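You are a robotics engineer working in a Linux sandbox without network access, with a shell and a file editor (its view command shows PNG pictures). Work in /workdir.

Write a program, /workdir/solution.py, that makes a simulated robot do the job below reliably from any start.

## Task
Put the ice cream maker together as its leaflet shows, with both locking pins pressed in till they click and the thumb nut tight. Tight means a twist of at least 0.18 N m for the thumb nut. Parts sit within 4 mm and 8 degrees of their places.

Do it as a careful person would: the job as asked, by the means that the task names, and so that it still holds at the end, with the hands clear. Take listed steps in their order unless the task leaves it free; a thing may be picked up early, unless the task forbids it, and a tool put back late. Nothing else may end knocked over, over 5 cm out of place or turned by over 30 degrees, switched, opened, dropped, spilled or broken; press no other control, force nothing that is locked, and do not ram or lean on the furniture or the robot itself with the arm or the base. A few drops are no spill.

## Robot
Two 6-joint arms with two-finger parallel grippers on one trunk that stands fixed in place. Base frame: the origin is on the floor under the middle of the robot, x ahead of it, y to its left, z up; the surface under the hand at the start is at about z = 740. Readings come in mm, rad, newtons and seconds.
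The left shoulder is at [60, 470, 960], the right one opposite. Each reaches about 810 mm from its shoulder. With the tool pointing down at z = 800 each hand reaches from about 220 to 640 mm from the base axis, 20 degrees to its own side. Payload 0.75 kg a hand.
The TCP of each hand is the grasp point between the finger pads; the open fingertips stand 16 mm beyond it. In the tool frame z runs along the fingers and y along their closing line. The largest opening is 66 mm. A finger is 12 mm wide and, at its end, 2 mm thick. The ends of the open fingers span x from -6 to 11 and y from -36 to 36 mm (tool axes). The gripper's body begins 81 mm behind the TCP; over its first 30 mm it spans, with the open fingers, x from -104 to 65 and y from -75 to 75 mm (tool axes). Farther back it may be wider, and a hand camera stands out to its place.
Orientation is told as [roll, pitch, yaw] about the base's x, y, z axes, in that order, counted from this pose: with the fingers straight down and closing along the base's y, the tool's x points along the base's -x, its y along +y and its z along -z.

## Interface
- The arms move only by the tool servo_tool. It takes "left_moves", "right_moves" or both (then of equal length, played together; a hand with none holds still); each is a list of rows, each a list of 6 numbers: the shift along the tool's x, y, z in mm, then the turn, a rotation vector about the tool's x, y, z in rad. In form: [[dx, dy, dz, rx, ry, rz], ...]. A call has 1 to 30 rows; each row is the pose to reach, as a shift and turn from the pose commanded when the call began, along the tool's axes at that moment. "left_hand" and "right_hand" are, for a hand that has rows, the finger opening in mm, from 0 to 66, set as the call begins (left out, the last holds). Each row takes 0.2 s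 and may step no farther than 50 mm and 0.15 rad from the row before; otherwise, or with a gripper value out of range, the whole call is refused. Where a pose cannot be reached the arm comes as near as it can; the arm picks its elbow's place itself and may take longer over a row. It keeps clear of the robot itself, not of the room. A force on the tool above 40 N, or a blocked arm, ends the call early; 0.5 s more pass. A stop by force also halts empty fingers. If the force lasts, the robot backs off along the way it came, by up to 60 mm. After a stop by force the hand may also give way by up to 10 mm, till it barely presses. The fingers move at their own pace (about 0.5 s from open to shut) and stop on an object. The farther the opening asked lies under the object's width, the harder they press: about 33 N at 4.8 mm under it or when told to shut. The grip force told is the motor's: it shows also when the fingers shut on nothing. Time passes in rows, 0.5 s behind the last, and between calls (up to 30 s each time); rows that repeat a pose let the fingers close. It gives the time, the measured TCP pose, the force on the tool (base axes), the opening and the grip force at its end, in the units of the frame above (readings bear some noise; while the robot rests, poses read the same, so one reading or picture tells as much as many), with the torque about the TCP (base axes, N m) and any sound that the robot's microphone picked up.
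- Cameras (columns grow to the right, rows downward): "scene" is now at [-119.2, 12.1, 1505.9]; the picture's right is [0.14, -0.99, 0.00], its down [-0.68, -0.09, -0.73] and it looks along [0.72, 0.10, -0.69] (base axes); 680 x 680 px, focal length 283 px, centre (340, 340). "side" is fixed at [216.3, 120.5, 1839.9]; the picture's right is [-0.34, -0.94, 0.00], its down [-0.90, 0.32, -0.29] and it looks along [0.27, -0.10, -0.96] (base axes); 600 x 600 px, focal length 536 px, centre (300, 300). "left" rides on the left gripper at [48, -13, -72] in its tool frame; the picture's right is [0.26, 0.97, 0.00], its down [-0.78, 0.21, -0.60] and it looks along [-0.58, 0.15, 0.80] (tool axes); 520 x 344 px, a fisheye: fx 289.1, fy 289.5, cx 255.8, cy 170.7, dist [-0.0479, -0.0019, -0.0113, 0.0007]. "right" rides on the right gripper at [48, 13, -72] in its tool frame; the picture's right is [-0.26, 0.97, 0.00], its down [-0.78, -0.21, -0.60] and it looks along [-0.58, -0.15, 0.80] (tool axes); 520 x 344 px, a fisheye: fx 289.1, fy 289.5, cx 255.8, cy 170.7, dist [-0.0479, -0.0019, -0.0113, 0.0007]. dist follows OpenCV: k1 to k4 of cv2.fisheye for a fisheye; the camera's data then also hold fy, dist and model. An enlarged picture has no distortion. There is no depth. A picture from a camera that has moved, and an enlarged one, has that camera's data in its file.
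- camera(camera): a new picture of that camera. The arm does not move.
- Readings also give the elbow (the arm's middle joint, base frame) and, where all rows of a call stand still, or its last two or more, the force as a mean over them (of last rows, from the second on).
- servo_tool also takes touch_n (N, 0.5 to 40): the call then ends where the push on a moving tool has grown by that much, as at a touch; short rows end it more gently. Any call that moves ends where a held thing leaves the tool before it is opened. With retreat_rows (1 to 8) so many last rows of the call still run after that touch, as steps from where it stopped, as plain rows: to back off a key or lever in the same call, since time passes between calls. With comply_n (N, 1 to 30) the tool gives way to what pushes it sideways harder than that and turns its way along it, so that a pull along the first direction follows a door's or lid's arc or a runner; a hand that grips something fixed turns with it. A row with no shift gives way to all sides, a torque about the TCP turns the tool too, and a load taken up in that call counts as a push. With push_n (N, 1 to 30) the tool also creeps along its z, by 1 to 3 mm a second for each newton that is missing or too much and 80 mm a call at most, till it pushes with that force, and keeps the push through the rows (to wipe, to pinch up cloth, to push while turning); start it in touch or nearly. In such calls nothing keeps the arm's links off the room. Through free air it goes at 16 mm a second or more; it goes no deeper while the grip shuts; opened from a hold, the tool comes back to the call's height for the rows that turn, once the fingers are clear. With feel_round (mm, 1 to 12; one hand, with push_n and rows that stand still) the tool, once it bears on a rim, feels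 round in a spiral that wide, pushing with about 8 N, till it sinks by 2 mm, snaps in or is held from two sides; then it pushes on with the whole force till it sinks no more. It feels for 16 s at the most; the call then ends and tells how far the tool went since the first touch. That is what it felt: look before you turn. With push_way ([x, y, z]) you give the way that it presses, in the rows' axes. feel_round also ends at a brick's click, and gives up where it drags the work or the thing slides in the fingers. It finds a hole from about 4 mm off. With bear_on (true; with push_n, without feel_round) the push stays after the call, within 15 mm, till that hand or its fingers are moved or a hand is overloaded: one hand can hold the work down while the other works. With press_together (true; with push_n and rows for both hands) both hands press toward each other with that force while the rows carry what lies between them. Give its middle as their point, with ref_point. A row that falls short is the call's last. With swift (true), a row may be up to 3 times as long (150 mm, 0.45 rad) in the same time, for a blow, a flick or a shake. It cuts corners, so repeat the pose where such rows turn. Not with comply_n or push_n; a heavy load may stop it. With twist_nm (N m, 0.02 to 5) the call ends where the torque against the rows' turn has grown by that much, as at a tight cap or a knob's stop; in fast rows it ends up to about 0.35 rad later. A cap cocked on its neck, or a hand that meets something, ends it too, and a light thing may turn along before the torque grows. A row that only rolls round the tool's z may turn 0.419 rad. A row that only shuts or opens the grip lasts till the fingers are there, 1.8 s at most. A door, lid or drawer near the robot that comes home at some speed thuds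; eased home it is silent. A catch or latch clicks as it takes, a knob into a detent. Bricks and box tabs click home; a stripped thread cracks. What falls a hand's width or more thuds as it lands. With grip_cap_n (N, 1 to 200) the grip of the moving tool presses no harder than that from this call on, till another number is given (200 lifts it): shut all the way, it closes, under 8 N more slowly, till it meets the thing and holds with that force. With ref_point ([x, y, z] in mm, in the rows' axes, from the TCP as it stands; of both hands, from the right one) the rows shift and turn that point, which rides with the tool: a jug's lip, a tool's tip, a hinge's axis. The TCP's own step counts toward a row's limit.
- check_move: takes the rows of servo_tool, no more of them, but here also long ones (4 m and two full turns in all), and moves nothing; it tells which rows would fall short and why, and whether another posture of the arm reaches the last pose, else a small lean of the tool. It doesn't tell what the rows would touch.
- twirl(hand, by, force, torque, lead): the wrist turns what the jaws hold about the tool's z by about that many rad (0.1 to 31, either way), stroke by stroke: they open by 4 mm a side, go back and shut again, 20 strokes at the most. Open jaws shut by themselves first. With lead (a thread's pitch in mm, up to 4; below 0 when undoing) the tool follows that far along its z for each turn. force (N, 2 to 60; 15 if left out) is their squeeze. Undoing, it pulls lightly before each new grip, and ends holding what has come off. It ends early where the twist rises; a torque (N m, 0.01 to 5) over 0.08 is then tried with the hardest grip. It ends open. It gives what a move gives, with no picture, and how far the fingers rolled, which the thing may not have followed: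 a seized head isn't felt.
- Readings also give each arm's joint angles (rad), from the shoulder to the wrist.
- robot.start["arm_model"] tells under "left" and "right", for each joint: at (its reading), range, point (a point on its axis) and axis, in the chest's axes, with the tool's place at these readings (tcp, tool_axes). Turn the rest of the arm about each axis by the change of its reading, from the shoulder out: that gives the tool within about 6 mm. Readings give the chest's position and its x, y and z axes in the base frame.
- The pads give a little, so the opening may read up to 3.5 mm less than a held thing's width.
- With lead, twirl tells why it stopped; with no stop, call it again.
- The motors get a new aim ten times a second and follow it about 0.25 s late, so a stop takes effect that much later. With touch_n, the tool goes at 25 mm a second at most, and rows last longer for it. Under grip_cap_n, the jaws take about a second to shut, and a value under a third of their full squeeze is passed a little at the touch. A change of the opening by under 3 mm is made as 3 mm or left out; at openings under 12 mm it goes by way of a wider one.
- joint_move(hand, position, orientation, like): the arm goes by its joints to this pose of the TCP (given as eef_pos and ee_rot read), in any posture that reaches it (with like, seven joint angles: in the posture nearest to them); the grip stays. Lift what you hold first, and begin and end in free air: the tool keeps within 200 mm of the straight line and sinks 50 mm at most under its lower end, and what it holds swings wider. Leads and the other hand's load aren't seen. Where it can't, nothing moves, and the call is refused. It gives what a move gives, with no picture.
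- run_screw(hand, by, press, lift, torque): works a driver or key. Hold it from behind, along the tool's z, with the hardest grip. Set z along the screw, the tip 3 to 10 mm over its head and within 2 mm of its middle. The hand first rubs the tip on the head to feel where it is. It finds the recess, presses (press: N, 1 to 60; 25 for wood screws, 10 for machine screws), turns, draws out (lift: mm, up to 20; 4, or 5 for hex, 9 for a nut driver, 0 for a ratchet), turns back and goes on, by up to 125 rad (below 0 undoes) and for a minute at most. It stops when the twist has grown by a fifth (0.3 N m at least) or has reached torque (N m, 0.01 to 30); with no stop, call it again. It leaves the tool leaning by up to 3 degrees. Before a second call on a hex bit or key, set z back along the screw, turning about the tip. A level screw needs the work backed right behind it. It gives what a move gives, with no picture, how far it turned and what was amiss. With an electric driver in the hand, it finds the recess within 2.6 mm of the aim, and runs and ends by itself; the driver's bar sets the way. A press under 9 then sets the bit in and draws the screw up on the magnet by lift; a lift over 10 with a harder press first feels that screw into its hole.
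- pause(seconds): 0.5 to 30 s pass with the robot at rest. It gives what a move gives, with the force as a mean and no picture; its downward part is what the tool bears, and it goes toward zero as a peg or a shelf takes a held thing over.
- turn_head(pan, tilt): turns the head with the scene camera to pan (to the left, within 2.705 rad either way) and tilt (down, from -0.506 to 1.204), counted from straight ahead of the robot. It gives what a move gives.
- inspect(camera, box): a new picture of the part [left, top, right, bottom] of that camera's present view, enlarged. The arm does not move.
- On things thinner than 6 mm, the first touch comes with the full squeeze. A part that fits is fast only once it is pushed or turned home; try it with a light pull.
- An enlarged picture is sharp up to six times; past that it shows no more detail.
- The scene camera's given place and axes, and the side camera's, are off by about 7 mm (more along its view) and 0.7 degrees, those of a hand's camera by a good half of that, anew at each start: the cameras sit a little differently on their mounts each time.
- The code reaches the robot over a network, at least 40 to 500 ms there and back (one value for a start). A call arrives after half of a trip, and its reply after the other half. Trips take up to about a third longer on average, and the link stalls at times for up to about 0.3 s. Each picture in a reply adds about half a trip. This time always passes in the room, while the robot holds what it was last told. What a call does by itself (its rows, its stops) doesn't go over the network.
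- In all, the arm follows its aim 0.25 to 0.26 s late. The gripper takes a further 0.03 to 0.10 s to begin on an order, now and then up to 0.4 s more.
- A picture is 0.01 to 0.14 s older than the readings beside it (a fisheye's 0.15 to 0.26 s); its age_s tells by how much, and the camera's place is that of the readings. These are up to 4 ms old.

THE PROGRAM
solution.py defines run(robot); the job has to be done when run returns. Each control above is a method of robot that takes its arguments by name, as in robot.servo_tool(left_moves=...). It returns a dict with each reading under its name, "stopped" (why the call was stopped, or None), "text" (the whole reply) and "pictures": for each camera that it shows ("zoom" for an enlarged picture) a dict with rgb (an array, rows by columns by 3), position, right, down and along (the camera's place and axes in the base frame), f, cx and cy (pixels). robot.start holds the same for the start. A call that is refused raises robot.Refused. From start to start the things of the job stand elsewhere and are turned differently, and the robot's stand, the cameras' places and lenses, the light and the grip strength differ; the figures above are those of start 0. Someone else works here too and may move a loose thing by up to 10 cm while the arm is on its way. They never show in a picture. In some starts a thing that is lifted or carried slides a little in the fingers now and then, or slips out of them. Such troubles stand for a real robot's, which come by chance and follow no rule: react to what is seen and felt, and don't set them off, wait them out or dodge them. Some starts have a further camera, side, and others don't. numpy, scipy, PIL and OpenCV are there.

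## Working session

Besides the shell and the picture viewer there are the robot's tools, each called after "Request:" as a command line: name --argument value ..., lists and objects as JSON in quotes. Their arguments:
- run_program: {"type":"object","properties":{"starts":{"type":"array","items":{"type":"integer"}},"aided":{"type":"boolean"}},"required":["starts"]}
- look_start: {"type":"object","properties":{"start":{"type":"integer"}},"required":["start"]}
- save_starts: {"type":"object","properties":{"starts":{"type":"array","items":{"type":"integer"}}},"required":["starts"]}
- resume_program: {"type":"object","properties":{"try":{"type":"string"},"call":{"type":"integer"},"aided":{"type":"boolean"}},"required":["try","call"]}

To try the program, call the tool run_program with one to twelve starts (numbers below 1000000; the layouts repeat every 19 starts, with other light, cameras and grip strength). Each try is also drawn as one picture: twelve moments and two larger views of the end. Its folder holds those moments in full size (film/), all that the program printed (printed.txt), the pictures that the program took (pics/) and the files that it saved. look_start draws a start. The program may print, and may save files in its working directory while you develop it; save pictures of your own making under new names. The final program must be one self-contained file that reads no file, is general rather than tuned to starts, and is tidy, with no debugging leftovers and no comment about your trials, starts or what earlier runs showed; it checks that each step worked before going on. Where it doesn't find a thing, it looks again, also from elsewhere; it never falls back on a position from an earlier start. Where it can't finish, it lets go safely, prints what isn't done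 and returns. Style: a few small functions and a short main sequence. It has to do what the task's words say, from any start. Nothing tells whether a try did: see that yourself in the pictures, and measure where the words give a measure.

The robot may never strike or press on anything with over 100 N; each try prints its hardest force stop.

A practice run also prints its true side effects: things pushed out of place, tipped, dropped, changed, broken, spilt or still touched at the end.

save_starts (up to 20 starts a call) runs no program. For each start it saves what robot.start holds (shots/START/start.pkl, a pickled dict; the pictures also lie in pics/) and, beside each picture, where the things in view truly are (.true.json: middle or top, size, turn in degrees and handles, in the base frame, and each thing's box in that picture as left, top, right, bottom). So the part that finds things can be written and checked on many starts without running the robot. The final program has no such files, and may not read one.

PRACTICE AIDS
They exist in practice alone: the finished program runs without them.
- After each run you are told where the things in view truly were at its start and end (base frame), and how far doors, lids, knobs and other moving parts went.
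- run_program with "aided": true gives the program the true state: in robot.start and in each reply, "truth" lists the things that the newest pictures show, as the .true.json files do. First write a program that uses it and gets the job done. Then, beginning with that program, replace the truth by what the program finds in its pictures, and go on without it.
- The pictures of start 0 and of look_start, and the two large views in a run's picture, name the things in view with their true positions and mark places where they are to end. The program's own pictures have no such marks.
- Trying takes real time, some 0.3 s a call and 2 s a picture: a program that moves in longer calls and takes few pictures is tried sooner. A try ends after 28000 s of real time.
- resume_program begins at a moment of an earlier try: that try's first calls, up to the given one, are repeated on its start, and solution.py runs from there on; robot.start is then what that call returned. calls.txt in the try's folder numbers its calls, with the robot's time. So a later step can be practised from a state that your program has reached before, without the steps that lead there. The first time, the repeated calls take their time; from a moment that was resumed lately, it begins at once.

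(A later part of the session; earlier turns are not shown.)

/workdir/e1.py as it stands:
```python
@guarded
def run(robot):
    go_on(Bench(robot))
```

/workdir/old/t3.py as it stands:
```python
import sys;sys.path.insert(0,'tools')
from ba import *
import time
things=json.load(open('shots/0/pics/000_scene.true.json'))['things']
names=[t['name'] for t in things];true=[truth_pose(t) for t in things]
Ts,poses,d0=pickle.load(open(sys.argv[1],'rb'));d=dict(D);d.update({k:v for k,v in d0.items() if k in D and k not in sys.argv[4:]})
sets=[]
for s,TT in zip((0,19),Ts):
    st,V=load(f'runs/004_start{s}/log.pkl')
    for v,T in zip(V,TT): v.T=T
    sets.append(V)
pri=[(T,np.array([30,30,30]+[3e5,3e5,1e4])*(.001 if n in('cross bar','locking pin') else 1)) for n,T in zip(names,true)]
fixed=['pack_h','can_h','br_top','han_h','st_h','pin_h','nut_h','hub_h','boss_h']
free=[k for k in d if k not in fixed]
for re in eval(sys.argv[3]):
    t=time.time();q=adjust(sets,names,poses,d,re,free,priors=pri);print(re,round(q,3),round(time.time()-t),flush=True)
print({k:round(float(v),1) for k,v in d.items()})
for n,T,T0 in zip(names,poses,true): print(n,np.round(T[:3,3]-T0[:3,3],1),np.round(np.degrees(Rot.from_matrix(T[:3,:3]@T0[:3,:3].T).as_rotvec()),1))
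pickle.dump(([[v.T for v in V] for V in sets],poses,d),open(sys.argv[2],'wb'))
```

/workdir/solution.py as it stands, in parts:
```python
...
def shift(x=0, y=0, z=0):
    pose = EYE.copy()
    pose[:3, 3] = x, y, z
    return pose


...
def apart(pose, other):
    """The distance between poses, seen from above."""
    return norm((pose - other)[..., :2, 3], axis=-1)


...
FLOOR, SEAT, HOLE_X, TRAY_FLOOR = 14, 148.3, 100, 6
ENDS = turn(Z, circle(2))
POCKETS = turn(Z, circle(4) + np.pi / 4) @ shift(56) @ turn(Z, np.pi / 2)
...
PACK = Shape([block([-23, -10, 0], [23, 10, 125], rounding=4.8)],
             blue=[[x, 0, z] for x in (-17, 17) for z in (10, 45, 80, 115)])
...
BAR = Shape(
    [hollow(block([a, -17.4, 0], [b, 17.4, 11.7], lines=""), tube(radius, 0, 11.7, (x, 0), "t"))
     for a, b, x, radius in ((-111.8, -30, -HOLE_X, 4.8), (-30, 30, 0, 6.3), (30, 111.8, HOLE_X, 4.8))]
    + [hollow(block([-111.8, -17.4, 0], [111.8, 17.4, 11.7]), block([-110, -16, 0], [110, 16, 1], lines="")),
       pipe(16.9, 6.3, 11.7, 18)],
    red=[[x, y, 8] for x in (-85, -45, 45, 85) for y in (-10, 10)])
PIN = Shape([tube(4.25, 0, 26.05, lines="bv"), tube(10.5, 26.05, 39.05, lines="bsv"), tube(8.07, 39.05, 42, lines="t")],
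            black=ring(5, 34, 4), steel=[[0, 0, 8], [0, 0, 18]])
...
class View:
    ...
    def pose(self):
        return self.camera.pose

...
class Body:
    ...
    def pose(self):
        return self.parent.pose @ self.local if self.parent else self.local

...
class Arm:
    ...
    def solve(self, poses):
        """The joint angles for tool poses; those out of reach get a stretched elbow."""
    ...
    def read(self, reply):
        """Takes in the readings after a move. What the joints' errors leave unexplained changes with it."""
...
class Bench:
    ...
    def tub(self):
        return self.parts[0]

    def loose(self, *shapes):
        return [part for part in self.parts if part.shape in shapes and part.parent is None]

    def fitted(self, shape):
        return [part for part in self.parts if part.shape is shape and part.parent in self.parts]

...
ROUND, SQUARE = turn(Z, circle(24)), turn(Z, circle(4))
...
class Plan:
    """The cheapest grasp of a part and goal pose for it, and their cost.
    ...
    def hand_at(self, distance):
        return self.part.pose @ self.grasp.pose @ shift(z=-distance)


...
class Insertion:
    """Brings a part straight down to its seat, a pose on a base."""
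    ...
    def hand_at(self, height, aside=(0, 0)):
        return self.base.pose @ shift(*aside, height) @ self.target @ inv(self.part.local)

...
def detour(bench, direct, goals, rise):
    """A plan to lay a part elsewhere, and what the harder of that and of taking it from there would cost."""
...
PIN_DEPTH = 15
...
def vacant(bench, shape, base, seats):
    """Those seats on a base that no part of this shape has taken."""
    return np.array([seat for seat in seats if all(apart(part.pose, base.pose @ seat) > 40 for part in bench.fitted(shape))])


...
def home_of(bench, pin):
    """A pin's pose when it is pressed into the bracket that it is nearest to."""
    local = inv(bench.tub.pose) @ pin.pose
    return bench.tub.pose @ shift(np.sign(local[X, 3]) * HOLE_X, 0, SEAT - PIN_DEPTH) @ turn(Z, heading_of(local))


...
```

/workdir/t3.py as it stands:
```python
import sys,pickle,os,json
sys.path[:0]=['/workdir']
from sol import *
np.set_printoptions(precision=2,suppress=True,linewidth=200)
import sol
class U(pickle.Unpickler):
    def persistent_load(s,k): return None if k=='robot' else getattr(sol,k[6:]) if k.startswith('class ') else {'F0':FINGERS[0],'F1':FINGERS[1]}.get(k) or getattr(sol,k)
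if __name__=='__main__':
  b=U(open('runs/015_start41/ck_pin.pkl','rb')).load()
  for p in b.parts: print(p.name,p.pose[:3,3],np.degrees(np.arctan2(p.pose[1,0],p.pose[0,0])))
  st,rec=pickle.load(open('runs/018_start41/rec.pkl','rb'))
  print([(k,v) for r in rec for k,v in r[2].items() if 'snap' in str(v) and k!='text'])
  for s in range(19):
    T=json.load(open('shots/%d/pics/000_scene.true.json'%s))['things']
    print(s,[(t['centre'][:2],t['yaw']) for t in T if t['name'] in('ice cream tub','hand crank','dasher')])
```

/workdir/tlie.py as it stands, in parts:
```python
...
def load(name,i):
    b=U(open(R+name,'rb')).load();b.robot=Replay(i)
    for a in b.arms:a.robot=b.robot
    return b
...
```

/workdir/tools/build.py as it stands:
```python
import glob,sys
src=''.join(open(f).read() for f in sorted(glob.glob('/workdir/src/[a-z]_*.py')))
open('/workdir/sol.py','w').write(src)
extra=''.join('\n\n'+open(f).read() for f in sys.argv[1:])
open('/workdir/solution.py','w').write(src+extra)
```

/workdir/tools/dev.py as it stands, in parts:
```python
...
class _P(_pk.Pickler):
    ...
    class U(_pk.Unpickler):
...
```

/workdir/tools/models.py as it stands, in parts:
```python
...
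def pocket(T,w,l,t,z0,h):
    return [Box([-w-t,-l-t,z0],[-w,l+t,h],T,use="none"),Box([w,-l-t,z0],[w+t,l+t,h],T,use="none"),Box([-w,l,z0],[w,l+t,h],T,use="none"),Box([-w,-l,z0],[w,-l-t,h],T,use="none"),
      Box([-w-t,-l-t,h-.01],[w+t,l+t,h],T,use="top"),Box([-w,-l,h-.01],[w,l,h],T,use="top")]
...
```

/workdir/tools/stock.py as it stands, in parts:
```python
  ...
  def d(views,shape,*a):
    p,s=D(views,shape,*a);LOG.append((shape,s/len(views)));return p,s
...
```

```bash
cd /workdir; cat > t20.py <<'E'
from t3 import *
b=U(open('runs/037_start171/ck_trouble_512.pkl','rb')).load();arm=b.arms[0];pin=arm.load
job=Insertion(b,arm,pin,b.tub,home_of(b,pin));print(job.offset,job.hand_at(0)[:3,3],arm.camera.pose[:3,3],pin.pose[:3,3])
job.farther=1.6;print(job.offset,job.hand_at(0)[:3,3],job.hand_at(0,np.array([1,0]))[:3,3])
b.missed.append(job.hand_at(0))
b2=U(open('runs/037_start171/ck_10_533.pkl','rb')).load();bar,=b2.fitted(BAR)
goals=bar.pose@(vacant(b2, PIN, bar, ENDS @ shift(HOLE_X, 0, -PIN_DEPTH))[:,None]@ROUND).reshape(-1,4,4)
for k in range(3):
    p=Plan(b2,b2.arms[0],b2.loose(PIN)[0],goals,50);print(p.cost,np.degrees(np.arccos(-p.grasp.pose[2,2])),p.arm.solve(p.goal@p.grasp.pose));b2.missed.append(p.goal@p.grasp.pose)
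b=U(open('runs/037_start204/ck_4_170.pkl','rb')).load()
pockets = vacant(b, PACK, b.tub, shift(z=FLOOR) @ POCKETS);pocket = pockets[apart(b.tub.pose @ pockets, b.arms[0].shoulder).argmax()]
goals=b.tub.pose@(pocket@ENDS).reshape(-1,4,4);d=Plan(b,b.arms[0],b.loose(PACK)[0],goals,135);print(d.cost,detour(b,d,goals,135)[1])
E
python3 t20.py; rm -rf old/src_038; cp -r src old/src_038; python3 tools/build.py tools/dev.py e1.py; python3 -c "import ast;ast.parse(open('solution.py').read())"
```

```text
[ 0.14  0.13 26.45] [201.17  25.09 908.12] [ 159.63   41.36 1020.52] [212.76  24.37 899.62]
[ 1.7  -0.25 26.45] [202.7   24.6  908.12] [201.7   24.67 908.12]
4.967361625743447 70.0 [-1.67  0.56  1.74  1.28  1.36 -2.26]
4.997693576023481 70.0 [-1.66  0.44  1.97  1.5   1.15 -2.34]
5.0718608616414045 70.0 [-1.65  0.69  1.48  1.13  1.59 -2.22]
10.058342698802562 10.07082699509286
```

Request:
run_program --starts '[209,211,213,214,215,216,217,218,220,223,224,225]' --aided false

```text
start 209: the program ran to its end; ended at 1466 s after 749 calls; force stops 0; side effects: none; picture: runs/038_start209/film.png
truly, at the start (base frame, mm): ice cream tub middle [461.0, 93.0, 818.0], turned -11.0 degrees; ice pack middle [542.0, 445.0, 808.0], turned 0.0 degrees; ice pack middle [629.0, 429.0, 802.0], turned -45.0 degrees; ice pack middle [541.0, 325.0, 808.0], turned 0.0 degrees; ice pack middle [541.0, 265.0, 808.0], turned 0.0 degrees; cream can middle [413.0, -277.0, 803.0], turned 59.0 degrees; dasher middle [560.0, -254.0, 831.0], turned -89.0 degrees; cream can lid middle [492.0, -122.0, 757.0], turned 22.0 degrees; cross bar middle [345.0, 423.0, 764.0], turned 114.0 degrees; hand crank middle [497.0, -248.0, 775.0], turned -96.0 degrees; locking pin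 middle [466.0, 381.0, 757.0], turned 26.0 degrees; locking pin middle [494.0, 451.0, 756.0], turned 90.0 degrees; thumb nut middle [451.0, 286.0, 754.0], turned 180.0 degrees; cream can tray middle [494.0, -195.0, 753.0], turned -89.0 degrees; ice pack tray middle [457.0, 356.0, 755.0], turned -90.0 degrees
truly, at the end (base frame, mm): ice cream tub middle [312.0, 19.0, 818.0], turned -3.0 degrees; ice pack middle [354.0, 55.0, 816.0], turned -48.0 degrees; ice pack middle [274.0, 59.0, 816.0], turned 42.0 degrees; ice pack middle [349.0, -24.0, 816.0], turned 42.0 degrees; ice pack middle [271.0, -20.0, 816.0], turned -48.0 degrees; cream can middle [312.0, 18.0, 811.0], turned 86.0 degrees; dasher middle [311.0, 17.0, 843.0], turned -11.0 degrees; cream can lid middle [312.0, 18.0, 873.0], turned 30.0 degrees; cross bar middle [312.0, 18.0, 896.0], turned -3.0 degrees; hand crank middle [283.0, 21.0, 935.0], turned 172.0 degrees; locking pin middle [212.0, 24.0, 895.0], turned 142.0 degrees; locking pin middle [412.0, 13.0, 894.0], turned 23.0 degrees; thumb nut middle [311.0, 17.0, 926.0], turned 6.0 degrees; ice pack tray middle [457.0, 355.0, 755.0], turned -90.0 degrees
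PUT ASIDE locking pin
PUT ASIDE locking pin
calls 749 pics 157 clock 1466.00 real 6326

start 211: the program ran to its end; ended at 1780 s after 916 calls; force stops 0; side effects: none; picture: runs/038_start211/film.png
truly, at the start (base frame, mm): ice cream tub middle [450.0, 27.0, 818.0], turned 95.0 degrees; ice pack middle [598.0, 310.0, 802.0], turned 116.0 degrees; ice pack middle [603.0, 387.0, 802.0], turned -43.0 degrees; ice pack middle [505.0, 275.0, 808.0], turned 0.0 degrees; ice pack middle [456.0, 228.0, 808.0], turned 65.0 degrees; cream can middle [485.0, -185.0, 803.0], turned -90.0 degrees; dasher middle [485.0, -305.0, 831.0], turned -90.0 degrees; cream can lid middle [360.0, -180.0, 757.0], turned -90.0 degrees; cross bar middle [335.0, 305.0, 765.0], turned -90.0 degrees; hand crank middle [388.0, -280.0, 775.0], turned -149.0 degrees; locking pin middle [401.0, 316.0, 756.0], turned 115.0 degrees; locking pin middle [268.0, 299.0, 748.0], turned -158.0 degrees; thumb nut middle [396.0, 252.0, 754.0], turned 171.0 degrees; cream can tray middle [420.0, -245.0, 753.0], turned -90.0 degrees; ice pack tray middle [420.0, 305.0, 755.0], turned -90.0 degrees
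truly, at the end (base frame, mm): ice cream tub middle [323.0, 28.0, 818.0], turned 133.0 degrees; ice pack middle [324.0, 83.0, 816.0], turned 178.0 degrees; ice pack middle [380.0, 25.0, 816.0], turned -92.0 degrees; ice pack middle [323.0, -29.0, 816.0], turned -2.0 degrees; ice pack middle [267.0, 29.0, 816.0], turned 88.0 degrees; cream can middle [322.0, 29.0, 811.0], turned -70.0 degrees; dasher middle [322.0, 29.0, 843.0], turned -61.0 degrees; cream can lid middle [323.0, 29.0, 873.0], turned -75.0 degrees; cross bar middle [323.0, 30.0, 896.0], turned 133.0 degrees; hand crank middle [338.0, 1.0, 932.0], turned -61.0 degrees; locking pin middle [254.0, 101.0, 895.0], turned 94.0 degrees; locking pin middle [391.0, -45.0, 895.0], turned 71.0 degrees; thumb nut middle [323.0, 28.0, 927.0], turned 121.0 degrees; ice pack tray middle [419.0, 306.0, 755.0], turned -90.0 degrees
Trying again: the tub is not where it was
  at call 32
Trying again: the tub has not come along
  at call 52
PUT ASIDE locking pin
Trying again: the left arm stopped: stopped in row 9 (left hand): the held thing left the tool; the commanded pose is now the measured one
  at call 557
Trying again: the left hand does not get to its place
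  at call 668
calls 916 pics 190 clock 1780.20 real 8681

start 213: the program ran to its end; ended at 1833 s after 841 calls; force stops 0; side effects: none; picture: runs/038_start213/film.png
truly, at the start (base frame, mm): ice cream tub middle [488.0, 56.0, 818.0], turned -174.0 degrees; ice pack middle [653.0, 375.0, 802.0], turned -146.0 degrees; ice pack middle [470.0, 464.0, 808.0], turned -167.0 degrees; ice pack middle [448.0, 310.0, 808.0], turned 25.0 degrees; ice pack middle [555.0, 265.0, 808.0], turned 0.0 degrees; cream can middle [488.0, -186.0, 803.0], turned 32.0 degrees; dasher middle [636.0, -277.0, 825.0], turned -104.0 degrees; cream can lid middle [363.0, -174.0, 757.0], turned -84.0 degrees; cross bar middle [385.0, 355.0, 765.0], turned -90.0 degrees; hand crank middle [412.0, -288.0, 775.0], turned 159.0 degrees; locking pin middle [559.0, 325.0, 767.0], turned -97.0 degrees; locking pin middle [503.0, 333.0, 756.0], turned 38.0 degrees; thumb nut middle [553.0, 211.0, 751.0], turned -68.0 degrees; ice pack tray middle [470.0, 355.0, 755.0], turned -90.0 degrees; cream can tray middle [429.0, -232.0, 753.0], turned -84.0 degrees
truly, at the end (base frame, mm): ice cream tub middle [335.0, -5.0, 818.0], turned -172.0 degrees; ice pack middle [291.0, 28.0, 816.0], turned 53.0 degrees; ice pack middle [381.0, -39.0, 816.0], turned 53.0 degrees; ice pack middle [370.0, 40.0, 816.0], turned -37.0 degrees; ice pack middle [303.0, -50.0, 816.0], turned -37.0 degrees; cream can middle [335.0, -5.0, 811.0], turned 20.0 degrees; dasher middle [335.0, -6.0, 843.0], turned 37.0 degrees; cream can lid middle [336.0, -5.0, 873.0], turned -84.0 degrees; cross bar middle [336.0, -6.0, 896.0], turned -172.0 degrees; hand crank middle [311.0, -22.0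, 935.0], turned -146.0 degrees; locking pin middle [236.0, -20.0, 894.0], turned -143.0 degrees; locking pin middle [434.0, 10.0, 894.0], turned 34.0 degrees; thumb nut middle [335.0, -6.0, 926.0], turned -90.0 degrees; ice pack tray middle [471.0, 355.0, 755.0], turned -90.0 degrees
Trying again: the tub is not where it was
  at call 56
PUT ASIDE can
PUT ASIDE locking pin
calls 841 pics 164 clock 1832.60 real 7932

start 214: the program ran to its end; ended at 1510 s after 732 calls; force stops 0; side effects: none; picture: runs/038_start214/film.png
truly, at the start (base frame, mm): ice cream tub middle [509.0, 84.0, 818.0], turned -91.0 degrees; ice pack middle [506.0, 441.0, 808.0], turned -3.0 degrees; ice pack middle [593.0, 391.0, 802.0], turned 31.0 degrees; ice pack middle [498.0, 321.0, 808.0], turned -3.0 degrees; ice pack middle [495.0, 261.0, 808.0], turned -3.0 degrees; cream can middle [511.0, -144.0, 803.0], turned -94.0 degrees; dasher middle [503.0, -264.0, 831.0], turned -94.0 degrees; cream can lid middle [370.0, -131.0, 757.0], turned 137.0 degrees; cross bar middle [320.0, 397.0, 765.0], turned -109.0 degrees; hand crank middle [397.0, -261.0, 775.0], turned -15.0 degrees; locking pin middle [397.0, 398.0, 756.0], turned -144.0 degrees; locking pin middle [439.0, 386.0, 756.0], turned -71.0 degrees; thumb nut middle [325.0, 221.0, 751.0], turned -111.0 degrees; ice pack tray middle [415.0, 356.0, 755.0], turned -93.0 degrees; cream can tray middle [442.0, -199.0, 753.0], turned -94.0 degrees
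truly, at the end (base frame, mm): ice cream tub middle [311.0, 14.0, 818.0], turned -55.0 degrees; ice pack middle [367.0, 3.0, 816.0], turned -100.0 degrees; ice pack middle [322.0, 68.0, 816.0], turned -10.0 degrees; ice pack middle [257.0, 23.0, 816.0], turned -100.0 degrees; ice pack middle [303.0, -42.0, 816.0], turned -10.0 degrees; cream can middle [311.0, 15.0, 811.0], turned -70.0 degrees; dasher middle [311.0, 16.0, 843.0], turned -60.0 degrees; cream can lid middle [311.0, 15.0, 873.0], turned 77.0 degrees; cross bar middle [311.0, 16.0, 896.0], turned -55.0 degrees; hand crank middle [327.0, -8.0, 935.0], turned -56.0 degrees; locking pin middle [368.0, -68.0, 895.0], turned 69.0 degrees; locking pin middle [253.0, 96.0, 894.0], turned 75.0 degrees; thumb nut middle [311.0, 16.0, 926.0], turned 101.0 degrees; ice pack tray middle [415.0, 357.0, 755.0], turned -93.0 degrees
Trying again: the left arm stopped: stopped in row 26 (left hand): the held thing left the tool; the commanded pose is now the measured one
  at call 37
PUT ASIDE locking pin
calls 732 pics 162 clock 1509.80 real 6646

start 215: the program ran to its end; ended at 1608 s after 791 calls; force stops 0; side effects: none; picture: runs/038_start215/film.png
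truly, at the start (base frame, mm): ice cream tub middle [518.0, 45.0, 818.0], turned -1.0 degrees; ice pack middle [652.0, 363.0, 802.0], turned -19.0 degrees; ice pack middle [642.0, 305.0, 802.0], turned 9.0 degrees; ice pack middle [555.0, 275.0, 808.0], turned 0.0 degrees; ice pack middle [555.0, 215.0, 808.0], turned 0.0 degrees; cream can middle [535.0, -185.0, 803.0], turned -90.0 degrees; dasher middle [648.0, -318.0, 825.0], turned -124.0 degrees; cream can lid middle [398.0, -161.0, 757.0], turned -25.0 degrees; cross bar middle [354.0, 398.0, 764.0], turned 73.0 degrees; hand crank middle [409.0, -334.0, 775.0], turned 47.0 degrees; locking pin middle [505.0, 321.0, 756.0], turned -46.0 degrees; locking pin middle [448.0, 402.0, 757.0], turned -1.0 degrees; thumb nut middle [493.0, 229.0, 754.0], turned 3.0 degrees; cream can tray middle [470.0, -245.0, 753.0], turned -90.0 degrees
truly, at the end (base frame, mm): ice cream tub middle [312.0, 9.0, 818.0], turned 3.0 degrees; ice pack middle [269.0, 46.0, 816.0], turned -131.0 degrees; ice pack middle [350.0, 49.0, 816.0], turned 138.0 degrees; ice pack middle [354.0, -30.0, 816.0], turned 48.0 degrees; ice pack middle [274.0, -34.0, 816.0], turned -42.0 degrees; cream can middle [311.0, 8.0, 811.0], turned -59.0 degrees; dasher middle [311.0, 7.0, 843.0], turned -7.0 degrees; cream can lid middle [311.0, 7.0, 873.0], turned -63.0 degrees; cross bar middle [311.0, 7.0, 896.0], turned 3.0 degrees; hand crank middle [282.0, 8.0, 935.0], turned 176.0 degrees; locking pin middle [411.0, 14.0, 894.0], turned 119.0 degrees; locking pin middle [212.0, 3.0, 894.0], turned 157.0 degrees; thumb nut middle [311.0, 7.0, 926.0], turned -147.0 degrees
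PUT ASIDE ice pack
PUT ASIDE locking pin
PUT ASIDE locking pin
calls 791 pics 159 clock 1608.20 real 7336

start 216: the program ran to its end; ended at 1445 s after 763 calls; force stops 0; side effects: none; picture: runs/038_start216/film.png
truly, at the start (base frame, mm): ice cream tub middle [453.0, 72.0, 818.0], turned -91.0 degrees; ice pack middle [393.0, 395.0, 808.0], turned -8.0 degrees; ice pack middle [573.0, 444.0, 802.0], turned 100.0 degrees; ice pack middle [505.0, 325.0, 808.0], turned 0.0 degrees; ice pack middle [505.0, 265.0, 808.0], turned 0.0 degrees; cream can middle [594.0, -164.0, 797.0], turned -16.0 degrees; dasher middle [471.0, -275.0, 831.0], turned -87.0 degrees; cream can lid middle [363.0, -128.0, 757.0], turned 5.0 degrees; cross bar middle [272.0, 340.0, 755.0], turned 90.0 degrees; hand crank middle [356.0, -278.0, 775.0], turned 50.0 degrees; locking pin middle [376.0, 344.0, 756.0], turned 36.0 degrees; locking pin middle [445.0, 409.0, 756.0], turned 93.0 degrees; thumb nut middle [424.0, 311.0, 754.0], turned 57.0 degrees; cream can tray middle [403.0, -219.0, 753.0], turned -87.0 degrees; ice pack tray middle [420.0, 355.0, 755.0], turned -90.0 degrees
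truly, at the end (base frame, mm): ice cream tub middle [311.0, 11.0, 818.0], turned -83.0 degrees; ice pack middle [267.0, 44.0, 816.0], turned -128.0 degrees; ice pack middle [356.0, -24.0, 816.0], turned 52.0 degrees; ice pack middle [346.0, 54.0, 816.0], turned -38.0 degrees; ice pack middle [278.0, -34.0, 816.0], turned -38.0 degrees; cream can middle [311.0, 11.0, 811.0], turned 15.0 degrees; dasher middle [312.0, 11.0, 843.0], turned -89.0 degrees; cream can lid middle [311.0, 11.0, 873.0], turned -81.0 degrees; cross bar middle [311.0, 12.0, 896.0], turned -83.0 degrees; hand crank middle [314.0, -17.0, 935.0], turned -86.0 degrees; locking pin middle [298.0, 110.0, 895.0], turned 48.0 degrees; locking pin middle [323.0, -89.0, 895.0], turned 161.0 degrees; thumb nut middle [312.0, 11.0, 926.0], turned 103.0 degrees; ice pack tray middle [425.0, 355.0, 755.0], turned -90.0 degrees
Trying again: the right hand does not get to its place
  at call 51
PUT ASIDE locking pin
Trying again: the tub is not where it was
  at call 447
PUT ASIDE locking pin
calls 763 pics 166 clock 1444.60 real 6290

start 217: the program ran to its end; ended at 1501 s after 775 calls; force stops 1, the hardest at 40 N; side effects: none; picture: runs/038_start217/film.png
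truly, at the start (base frame, mm): ice cream tub middle [416.0, -70.0, 818.0], turned -91.0 degrees; ice pack middle [592.0, 275.0, 802.0], turned 178.0 degrees; ice pack middle [417.0, 225.0, 808.0], turned 179.0 degrees; ice pack middle [505.0, 175.0, 808.0], turned 0.0 degrees; ice pack middle [407.0, 175.0, 808.0], turned -179.0 degrees; cream can middle [485.0, -285.0, 803.0], turned -90.0 degrees; dasher middle [597.0, -330.0, 825.0], turned 15.0 degrees; cream can lid middle [363.0, -267.0, 757.0], turned -38.0 degrees; cross bar middle [335.0, 205.0, 765.0], turned -90.0 degrees; hand crank middle [331.0, -411.0, 775.0], turned 87.0 degrees; locking pin middle [604.0, 202.0, 748.0], turned 135.0 degrees; locking pin middle [415.0, 315.0, 756.0], turned 27.0 degrees; thumb nut middle [503.0, 346.0, 751.0], turned -13.0 degrees; ice pack tray middle [420.0, 205.0, 755.0], turned -90.0 degrees; cream can tray middle [420.0, -345.0, 753.0], turned -90.0 degrees
truly, at the end (base frame, mm): ice cream tub middle [322.0, -8.0, 818.0], turned -96.0 degrees; ice pack middle [288.0, 35.0, 816.0], turned 39.0 degrees; ice pack middle [280.0, -43.0, 816.0], turned 127.0 degrees; ice pack middle [359.0, -52.0, 816.0], turned 39.0 degrees; ice pack middle [368.0, 27.0, 816.0], turned 129.0 degrees; cream can middle [323.0, -8.0, 811.0], turned -63.0 degrees; dasher middle [324.0, -8.0, 843.0], turned 79.0 degrees; cream can lid middle [323.0, -8.0, 873.0], turned -106.0 degrees; cross bar middle [323.0, -8.0, 896.0], turned 84.0 degrees; hand crank middle [320.0, -36.0, 935.0], turned -98.0 degrees; locking pin middle [312.0, -107.0, 894.0], turned 152.0 degrees; locking pin middle [333.0, 92.0, 894.0], turned 50.0 degrees; thumb nut middle [324.0, -8.0, 926.0], turned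 -145.0 degrees; cream can tray middle [420.0, -345.0, 753.0], turned -90.0 degrees
Trying again: the lid is not well in the hand
  at call 235
Trying again: the cross bar has turned too far in the fingers
  at call 302
PUT ASIDE cross bar
Trying again: the right arm stopped: stopped in row 3 (right hand): the force on the tool passed its limit at 40 N (the readings are from after the stop); the commanded pose is now the measured one
  at call 484
calls 775 pics 168 clock 1501.40 real 6749

start 218: the program ran to its end; ended at 1335 s after 682 calls; force stops 0; side effects: none; picture: runs/038_start218/film.png
truly, at the start (base frame, mm): ice cream tub middle [424.0, -16.0, 818.0], turned -90.0 degrees; ice pack middle [386.0, 349.0, 808.0], turned -94.0 degrees; ice pack middle [605.0, 312.0, 802.0], turned -33.0 degrees; ice pack middle [505.0, 225.0, 808.0], turned 0.0 degrees; ice pack middle [440.0, 194.0, 808.0], turned 65.0 degrees; cream can middle [450.0, -286.0, 803.0], turned 174.0 degrees; dasher middle [452.0, -370.0, 831.0], turned -96.0 degrees; cream can lid middle [342.0, -232.0, 757.0], turned -96.0 degrees; cross bar middle [279.0, 313.0, 756.0], turned 90.0 degrees; hand crank middle [311.0, -309.0, 775.0], turned -32.0 degrees; locking pin middle [343.0, 291.0, 756.0], turned -149.0 degrees; locking pin middle [448.0, 271.0, 757.0], turned 119.0 degrees; thumb nut middle [391.0, 185.0, 754.0], turned 86.0 degrees; cream can tray middle [394.0, -303.0, 753.0], turned -96.0 degrees; ice pack tray middle [420.0, 255.0, 755.0], turned -90.0 degrees
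truly, at the end (base frame, mm): ice cream tub middle [326.0, -3.0, 818.0], turned -99.0 degrees; ice pack middle [371.0, 31.0, 816.0], turned 126.0 degrees; ice pack middle [294.0, 42.0, 816.0], turned 36.0 degrees; ice pack middle [360.0, -49.0, 816.0], turned 36.0 degrees; ice pack middle [282.0, -36.0, 816.0], turned -54.0 degrees; cream can middle [327.0, -3.0, 811.0], turned -149.0 degrees; dasher middle [328.0, -3.0, 843.0], turned -107.0 degrees; cream can lid middle [327.0, -2.0, 873.0], turned -82.0 degrees; cross bar middle [327.0, -3.0, 896.0], turned -99.0 degrees; hand crank middle [321.0, -31.0, 935.0], turned -105.0 degrees; locking pin middle [342.0, 96.0, 894.0], turned 74.0 degrees; locking pin middle [311.0, -102.0, 894.0], turned -35.0 degrees; thumb nut middle [328.0, -3.0, 926.0], turned -150.0 degrees; cream can tray middle [394.0, -303.0, 753.0], turned -96.0 degrees
PUT ASIDE locking pin
calls 682 pics 148 clock 1334.80 real 6008

start 220: the program ran to its end; ended at 1527 s after 793 calls; force stops 0; side effects: none; picture: runs/038_start220/film.png
truly, at the start (base frame, mm): ice cream tub middle [507.0, 81.0, 818.0], turned -93.0 degrees; ice pack middle [428.0, 456.0, 808.0], turned 94.0 degrees; ice pack middle [555.0, 385.0, 808.0], turned 0.0 degrees; ice pack middle [555.0, 325.0, 808.0], turned 0.0 degrees; ice pack middle [555.0, 265.0, 808.0], turned 0.0 degrees; cream can middle [493.0, -175.0, 803.0], turned -87.0 degrees; dasher middle [629.0, -149.0, 825.0], turned 39.0 degrees; cream can lid middle [368.0, -176.0, 757.0], turned -87.0 degrees; cross bar middle [385.0, 355.0, 765.0], turned -90.0 degrees; hand crank middle [418.0, -284.0, 775.0], turned 55.0 degrees; locking pin middle [607.0, 373.0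, 754.0], turned 19.0 degrees; locking pin middle [606.0, 412.0, 754.0], turned 8.0 degrees; thumb nut middle [477.0, 281.0, 754.0], turned 110.0 degrees; cream can tray middle [431.0, -238.0, 753.0], turned -87.0 degrees; ice pack tray middle [470.0, 355.0, 755.0], turned -90.0 degrees
truly, at the end (base frame, mm): ice cream tub middle [316.0, 6.0, 818.0], turned -69.0 degrees; ice pack middle [265.0, 28.0, 816.0], turned 66.0 degrees; ice pack middle [339.0, 56.0, 816.0], turned -24.0 degrees; ice pack middle [369.0, -18.0, 816.0], turned 66.0 degrees; ice pack middle [293.0, -47.0, 816.0], turned -24.0 degrees; cream can middle [316.0, 6.0, 811.0], turned -60.0 degrees; dasher middle [315.0, 7.0, 843.0], turned 108.0 degrees; cream can lid middle [315.0, 7.0, 873.0], turned -155.0 degrees; cross bar middle [315.0, 6.0, 896.0], turned 111.0 degrees; hand crank middle [326.0, -20.0, 935.0], turned -68.0 degrees; locking pin middle [352.0, -88.0, 894.0], turned 133.0 degrees; locking pin middle [281.0, 99.0, 894.0], turned 43.0 degrees; thumb nut middle [315.0, 6.0, 926.0], turned -43.0 degrees; ice pack tray middle [467.0, 355.0, 755.0], turned -90.0 degrees
Trying again: the left arm stopped: stopped in row 20 (left hand): the held thing left the tool; the commanded pose is now the measured one
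  at call 38
Trying again: the tub is not where it was
  at call 48
PUT ASIDE locking pin
PUT ASIDE locking pin
calls 793 pics 168 clock 1526.80 real 6763

start 223: the program ran to its end; ended at 1502 s after 738 calls; force stops 0; side effects: none; picture: runs/038_start223/film.png
truly, at the start (base frame, mm): ice cream tub middle [444.0, -13.0, 818.0], turned -81.0 degrees; ice pack middle [465.0, 280.0, 808.0], turned -89.0 degrees; ice pack middle [403.0, 291.0, 808.0], turned -177.0 degrees; ice pack middle [505.0, 225.0, 808.0], turned 0.0 degrees; ice pack middle [505.0, 165.0, 808.0], turned 0.0 degrees; cream can middle [458.0, -240.0, 803.0], turned -93.0 degrees; dasher middle [579.0, -333.0, 825.0], turned -80.0 degrees; cream can lid middle [301.0, -385.0, 757.0], turned 84.0 degrees; cross bar middle [335.0, 255.0, 765.0], turned -90.0 degrees; hand crank middle [348.0, -320.0, 775.0], turned 171.0 degrees; locking pin middle [399.0, 342.0, 756.0], turned -144.0 degrees; locking pin middle [584.0, 339.0, 748.0], turned -84.0 degrees; thumb nut middle [281.0, 119.0, 751.0], turned 148.0 degrees; cream can tray middle [390.0, -297.0, 753.0], turned -93.0 degrees; ice pack tray middle [420.0, 255.0, 755.0], turned -90.0 degrees
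truly, at the end (base frame, mm): ice cream tub middle [318.0, 9.0, 818.0], turned -64.0 degrees; ice pack middle [265.0, 27.0, 816.0], turned -108.0 degrees; ice pack middle [300.0, -45.0, 816.0], turned 161.0 degrees; ice pack middle [337.0, 62.0, 816.0], turned -19.0 degrees; ice pack middle [372.0, -10.0, 816.0], turned 71.0 degrees; cream can middle [318.0, 10.0, 811.0], turned -9.0 degrees; dasher middle [318.0, 11.0, 843.0], turned -66.0 degrees; cream can lid middle [317.0, 10.0, 873.0], turned -118.0 degrees; cross bar middle [318.0, 10.0, 896.0], turned 116.0 degrees; hand crank middle [331.0, -15.0, 935.0], turned -64.0 degrees; locking pin middle [362.0, -81.0, 895.0], turned -175.0 degrees; locking pin middle [274.0, 99.0, 894.0], turned 68.0 degrees; thumb nut middle [318.0, 11.0, 926.0], turned 102.0 degrees; cream can tray middle [390.0, -297.0, 753.0], turned -93.0 degrees
Trying again: the ice pack does not sit in its place
  at call 137
calls 738 pics 165 clock 1502.20 real 6701

start 224: the program ran to its end; ended at 1473 s after 739 calls; force stops 0; side effects: none; picture: runs/038_start224/film.png
truly, at the start (base frame, mm): ice cream tub middle [476.0, 23.0, 818.0], turned -87.0 degrees; ice pack middle [623.0, 296.0, 802.0], turned 66.0 degrees; ice pack middle [656.0, 379.0, 802.0], turned 167.0 degrees; ice pack middle [555.0, 275.0, 808.0], turned 0.0 degrees; ice pack middle [555.0, 215.0, 808.0], turned 0.0 degrees; cream can middle [535.0, -185.0, 803.0], turned -90.0 degrees; dasher middle [535.0, -305.0, 831.0], turned -90.0 degrees; cream can lid middle [410.0, -180.0, 757.0], turned -90.0 degrees; cross bar middle [338.0, 380.0, 761.0], turned -70.0 degrees; hand crank middle [392.0, -272.0, 775.0], turned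 78.0 degrees; locking pin middle [556.0, 393.0, 756.0], turned -94.0 degrees; locking pin middle [431.0, 303.0, 756.0], turned 136.0 degrees; thumb nut middle [341.0, 164.0, 751.0], turned 23.0 degrees; cream can tray middle [470.0, -245.0, 753.0], turned -90.0 degrees
truly, at the end (base frame, mm): ice cream tub middle [311.0, 5.0, 818.0], turned -66.0 degrees; ice pack middle [331.0, 56.0, 816.0], turned 159.0 degrees; ice pack middle [260.0, 23.0, 816.0], turned 69.0 degrees; ice pack middle [292.0, -49.0, 816.0], turned -21.0 degrees; ice pack middle [364.0, -17.0, 816.0], turned 69.0 degrees; cream can middle [311.0, 5.0, 811.0], turned -57.0 degrees; dasher middle [312.0, 5.0, 843.0], turned -77.0 degrees; cream can lid middle [311.0, 5.0, 873.0], turned -70.0 degrees; cross bar middle [312.0, 5.0, 896.0], turned 114.0 degrees; hand crank middle [320.0, -22.0, 935.0], turned -75.0 degrees; locking pin middle [351.0, -87.0, 895.0], turned 175.0 degrees; locking pin middle [271.0, 96.0, 894.0], turned 56.0 degrees; thumb nut middle [312.0, 5.0, 926.0], turned -111.0 degrees
FISH OUT
PUT ASIDE locking pin
Trying again: the left arm stopped: stopped in row 8 (left hand): the held thing left the tool; the commanded pose is now the measured one
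  at call 355
PUT ASIDE locking pin
PUT ASIDE locking pin
calls 739 pics 166 clock 1472.60 real 6365

start 225: the program ran to its end; ended at 1583 s after 751 calls; force stops 0; side effects: none; picture: runs/038_start225/film.png
truly, at the start (base frame, mm): ice cream tub middle [416.0, 28.0, 818.0], turned 157.0 degrees; ice pack middle [603.0, 377.0, 802.0], turned -63.0 degrees; ice pack middle [597.0, 290.0, 802.0], turned 36.0 degrees; ice pack middle [505.0, 275.0, 808.0], turned 0.0 degrees; ice pack middle [505.0, 215.0, 808.0], turned 0.0 degrees; cream can middle [461.0, -209.0, 803.0], turned 52.0 degrees; dasher middle [485.0, -305.0, 831.0], turned -90.0 degrees; cream can lid middle [360.0, -180.0, 757.0], turned -90.0 degrees; cross bar middle [335.0, 305.0, 765.0], turned -90.0 degrees; hand crank middle [337.0, -305.0, 775.0], turned 92.0 degrees; locking pin middle [288.0, 367.0, 756.0], turned -177.0 degrees; locking pin middle [255.0, 344.0, 749.0], turned -69.0 degrees; thumb nut middle [430.0, 265.0, 754.0], turned 81.0 degrees; ice pack tray middle [420.0, 305.0, 755.0], turned -90.0 degrees; cream can tray middle [420.0, -245.0, 753.0], turned -90.0 degrees
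truly, at the end (base frame, mm): ice cream tub middle [314.0, 9.0, 818.0], turned 161.0 degrees; ice pack middle [365.0, 33.0, 816.0], turned -64.0 degrees; ice pack middle [265.0, -16.0, 816.0], turned -63.0 degrees; ice pack middle [339.0, -42.0, 816.0], turned 26.0 degrees; ice pack middle [290.0, 58.0, 816.0], turned 26.0 degrees; cream can middle [313.0, 8.0, 811.0], turned 88.0 degrees; dasher middle [312.0, 8.0, 843.0], turned -24.0 degrees; cream can lid middle [312.0, 8.0, 873.0], turned -58.0 degrees; cross bar middle [312.0, 8.0, 896.0], turned 161.0 degrees; hand crank middle [285.0, 18.0, 935.0], turned 159.0 degrees; locking pin middle [219.0, 40.0, 894.0], turned 75.0 degrees; locking pin middle [408.0, -23.0, 895.0], turned -68.0 degrees; thumb nut middle [312.0, 8.0, 926.0], turned -133.0 degrees; ice pack tray middle [419.0, 303.0, 755.0], turned -90.0 degrees
Trying again: the right arm stopped: stopped in row 5 (right hand): the held thing left the tool; the commanded pose is now the measured one
  at call 235
PUT ASIDE locking pin
PUT ASIDE locking pin
Trying again: the left arm stopped: stopped in row 8 (left hand): the held thing left the tool; the commanded pose is now the measured one
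  at call 541
calls 751 pics 170 clock 1582.70 real 6578
```

```bash
cd /workdir; grep -vE "  move|  pic|  roll" runs/038_start211/log.txt | awk -F'[][ ]' '$2>=590' | cut -c1-210 | sed 's/  */ /g' | head -120; ls runs/038_start211/film
```

```text
[590 1212 4818] AIM thumb nut (14, 0.5) [ 0.4 0.2 15.4 0. -0.1 -0. ]
[595 1219 4853] SINK thumb nut (6.5,) False [ 2. -0.5 7.2 -0.4 -0.9 -0. ]
[597 1222 4871] RUB thumb nut (6.5, 1.2) True [-2.6 -0.1 2.1 0. -0.3 0.1]
[600 1227 4900] SINK thumb nut (-4, 4) True [ 1.4 -0.5 -4. -0.2 -0.4 -0.3]
[604 1231 4921] LOOK thumb nut [-0.4 -0.5 -2.1 0. 4.5 -1. ] base [ 6.1 -0.6 17.6 3. 0.3 -177.5] hand 
[604 1231 4921] SEATED thumb nut [-0.4 -0.5 -2.1 0. 4.5 -1. ]
[604 1231 4921] CHECKPOINT 14_604 call 604
[606 1241 4945] plan left crank [318. 11. 908.] cost 606.60 w 22.40 38.40 pitch 80 q [-1. 1.4 0.2 -1.1 3. -1.1] [-1. 1.4 0.2 -1.1 3. -1.1] 0.0s
[606 1241 4945] plan right crank [318. 11. 908.] cost 0.84 w 22.40 38.40 pitch 80 q [ 0.6 0.8 1.4 1.5 1.6 -2.2] [ 0.6 0.8 1.4 1.5 1.6 -2.2] 0.1s
[609 1252 4976] SIGHT crank tilt 7 
[611 1255 4989] SIGHT crank tilt 7 
[613 1261 5007] grip right 24.40 24.20 0.10 [0.6, 1.1, -0.8]
[616 1268 5044] LOOK thumb nut [-0.3 -0.5 -2.1 -0.3 4.5 0.4] base [ 6.3 -0.5 17.5 3. 0.3 -178.8] hand 
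[627 1289 5101] grip left 0 26.50 32.50 [-4.9, 7.7, -0.3]
[633 1298 5171] grip left 35 35.50 0.10 [-2.5, 3.5, -3.5]
[639 1308 5208] grip left 0 26.10 33.00 [3.2, -4.5, 0.3]
[646 1318 5309] grip left 35 35.50 0.10 [4.1, -8.2, -0.9]
[654 1332 5421] grip left 0 25.40 33.10 [-4.4, 6.1, 0.3]
[664 1347 5571] grip left 35 34.70 0.10 [1.5, -2.6, -2.2]
[668 1356 5651] Trouble: the left hand does not get to its place
[668 1356 5651] CHECKPOINT trouble_668 call 668
[680 1382 5745] CHECKPOINT 14_680 call 680
[681 1382 5749] plan left crank [320. 27. 909.] cost 648.22 w 22.40 38.40 pitch 80 q [-1. 1.4 0.2 -0.2 3.1 -0.2] [-1. 1.4 0.2 -0.2 3.1 -0.2] 0.0s
[681 1382 5749] plan right crank [320. 27. 909.] cost 1.89 w 22.40 38.40 pitch 80 q [ 0.6 1. 1. 1.4 1.8 -2.1] [ 0.6 1. 1. 1.4 1.8 -2.1] 0.2s
[684 1394 5775] SIGHT crank tilt 6 
[686 1397 5784] SIGHT crank tilt 5 
[691 1407 5809] grip right 24.40 24.20 0.10 [10.4, 7.1, -5.1]
[694 1413 5832] LOOK thumb nut [-0.8 1.1 -4.1 2.7 1.5 -2.3] base [ 5.7 -0.6 17.8 -2.9 -0.4 171.3] hand 
[705 1435 5886] grip left 0 26.10 33.10 [0.1, -1.9, -1.0]
[714 1449 6017] grip left 35 35.10 0.20 [7.1, -12.0, 0.9]
[721 1460 6062] grip left 0 25.70 33.10 [-2.2, 3.6, 0.3]
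[731 1476 6201] grip left 35 35.50 0.00 [3.1, -5.9, 0.3]
[738 1488 6303] grip left 0 25.40 33.00 [-4.1, 5.8, 0.0]
[749 1504 6480] grip left 35 35.50 0.00 [-1.9, 1.8, -3.7]
[754 1513 6562] grip left 0 26.10 32.70 [7.5, -10.8, 1.9]
[764 1528 6714] grip left 35 35.50 0.10 [4.0, -5.9, -2.5]
[769 1538 6754] grip left 0 26.10 32.90 [5.4, -7.9, 0.8]
[776 1549 6861] grip left 35 35.10 0.20 [5.8, -8.1, 1.7]
[779 1554 6901] grip left 0 25.40 32.30 [4.4, -8.3, -0.7]
[787 1566 6995] grip left 35 35.10 0.00 [1.4, -2.2, -3.7]
[790 1572 7046] grip left 0 26.50 32.50 [3.6, -6.4, 0.3]
[799 1585 7158] grip left 35 34.70 0.10 [9.9, -15.9, 1.8]
[805 1596 7221] grip left 0 25.40 33.00 [9.8, -14.0, 5.6]
[812 1607 7315] grip left 35 35.50 0.00 [5.2, -8.2, 0.2]
[816 1613 7366] grip left 0 25.40 33.00 [4.7, -7.4, 2.6]
[821 1621 7427] grip left 35 35.10 0.10 [-6.9, 10.7, -4.8]
[826 1628 7489] grip left 0 26.10 33.70 [3.3, -4.9, 0.3]
[830 1634 7534] grip left 35 35.10 0.00 [1.8, -2.4, -0.8]
[834 1640 7578] grip left 0 26.10 32.90 [2.0, -1.9, 0.2]
[839 1648 7648] grip left 35 35.50 0.00 [1.0, -0.8, -4.4]
[844 1656 7711] grip left 0 26.10 33.00 [8.0, -12.8, 3.9]
[849 1663 7788] grip left 35 35.10 0.00 [7.3, -11.5, 1.8]
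[853 1670 7839] grip left 0 26.10 33.40 [8.8, -12.9, 4.9]
[858 1677 7922] grip left 35 35.10 0.00 [-0.5, 1.9, -2.7]
[863 1685 7988] grip left 0 26.10 32.60 [0.1, 1.3, 0.0]
[872 1698 8140] grip left 35 35.10 0.00 [5.1, -8.0, 0.4]
[876 1705 8200] grip left 0 25.40 32.90 [5.8, -9.6, 3.0]
[885 1719 8335] grip left 35 35.10 0.00 [5.5, -7.4, 0.4]
[889 1726 8371] grip left 0 25.40 33.30 [0.8, 0.7, -0.6]
[895 1735 8448] grip left 35 35.10 0.00 [-1.4, 1.0, -2.9]
[898 1740 8467] grip left 0 25.40 32.50 [-4.0, 6.0, -0.1]
[909 1757 8619] grip left 35 35.50 0.00 [4.2, -4.1, -1.5]
[916 1780 8681] calls 916 pics 190 clock 1780.20 real 8681
00_0s.png
01_57s.png
02_130s.png
03_195s.png
04_278s.png
05_385s.png
06_599s.png
07_854s.png
08_1061s.png
09_1249s.png
10_1544s.png
11_1780s.png
```

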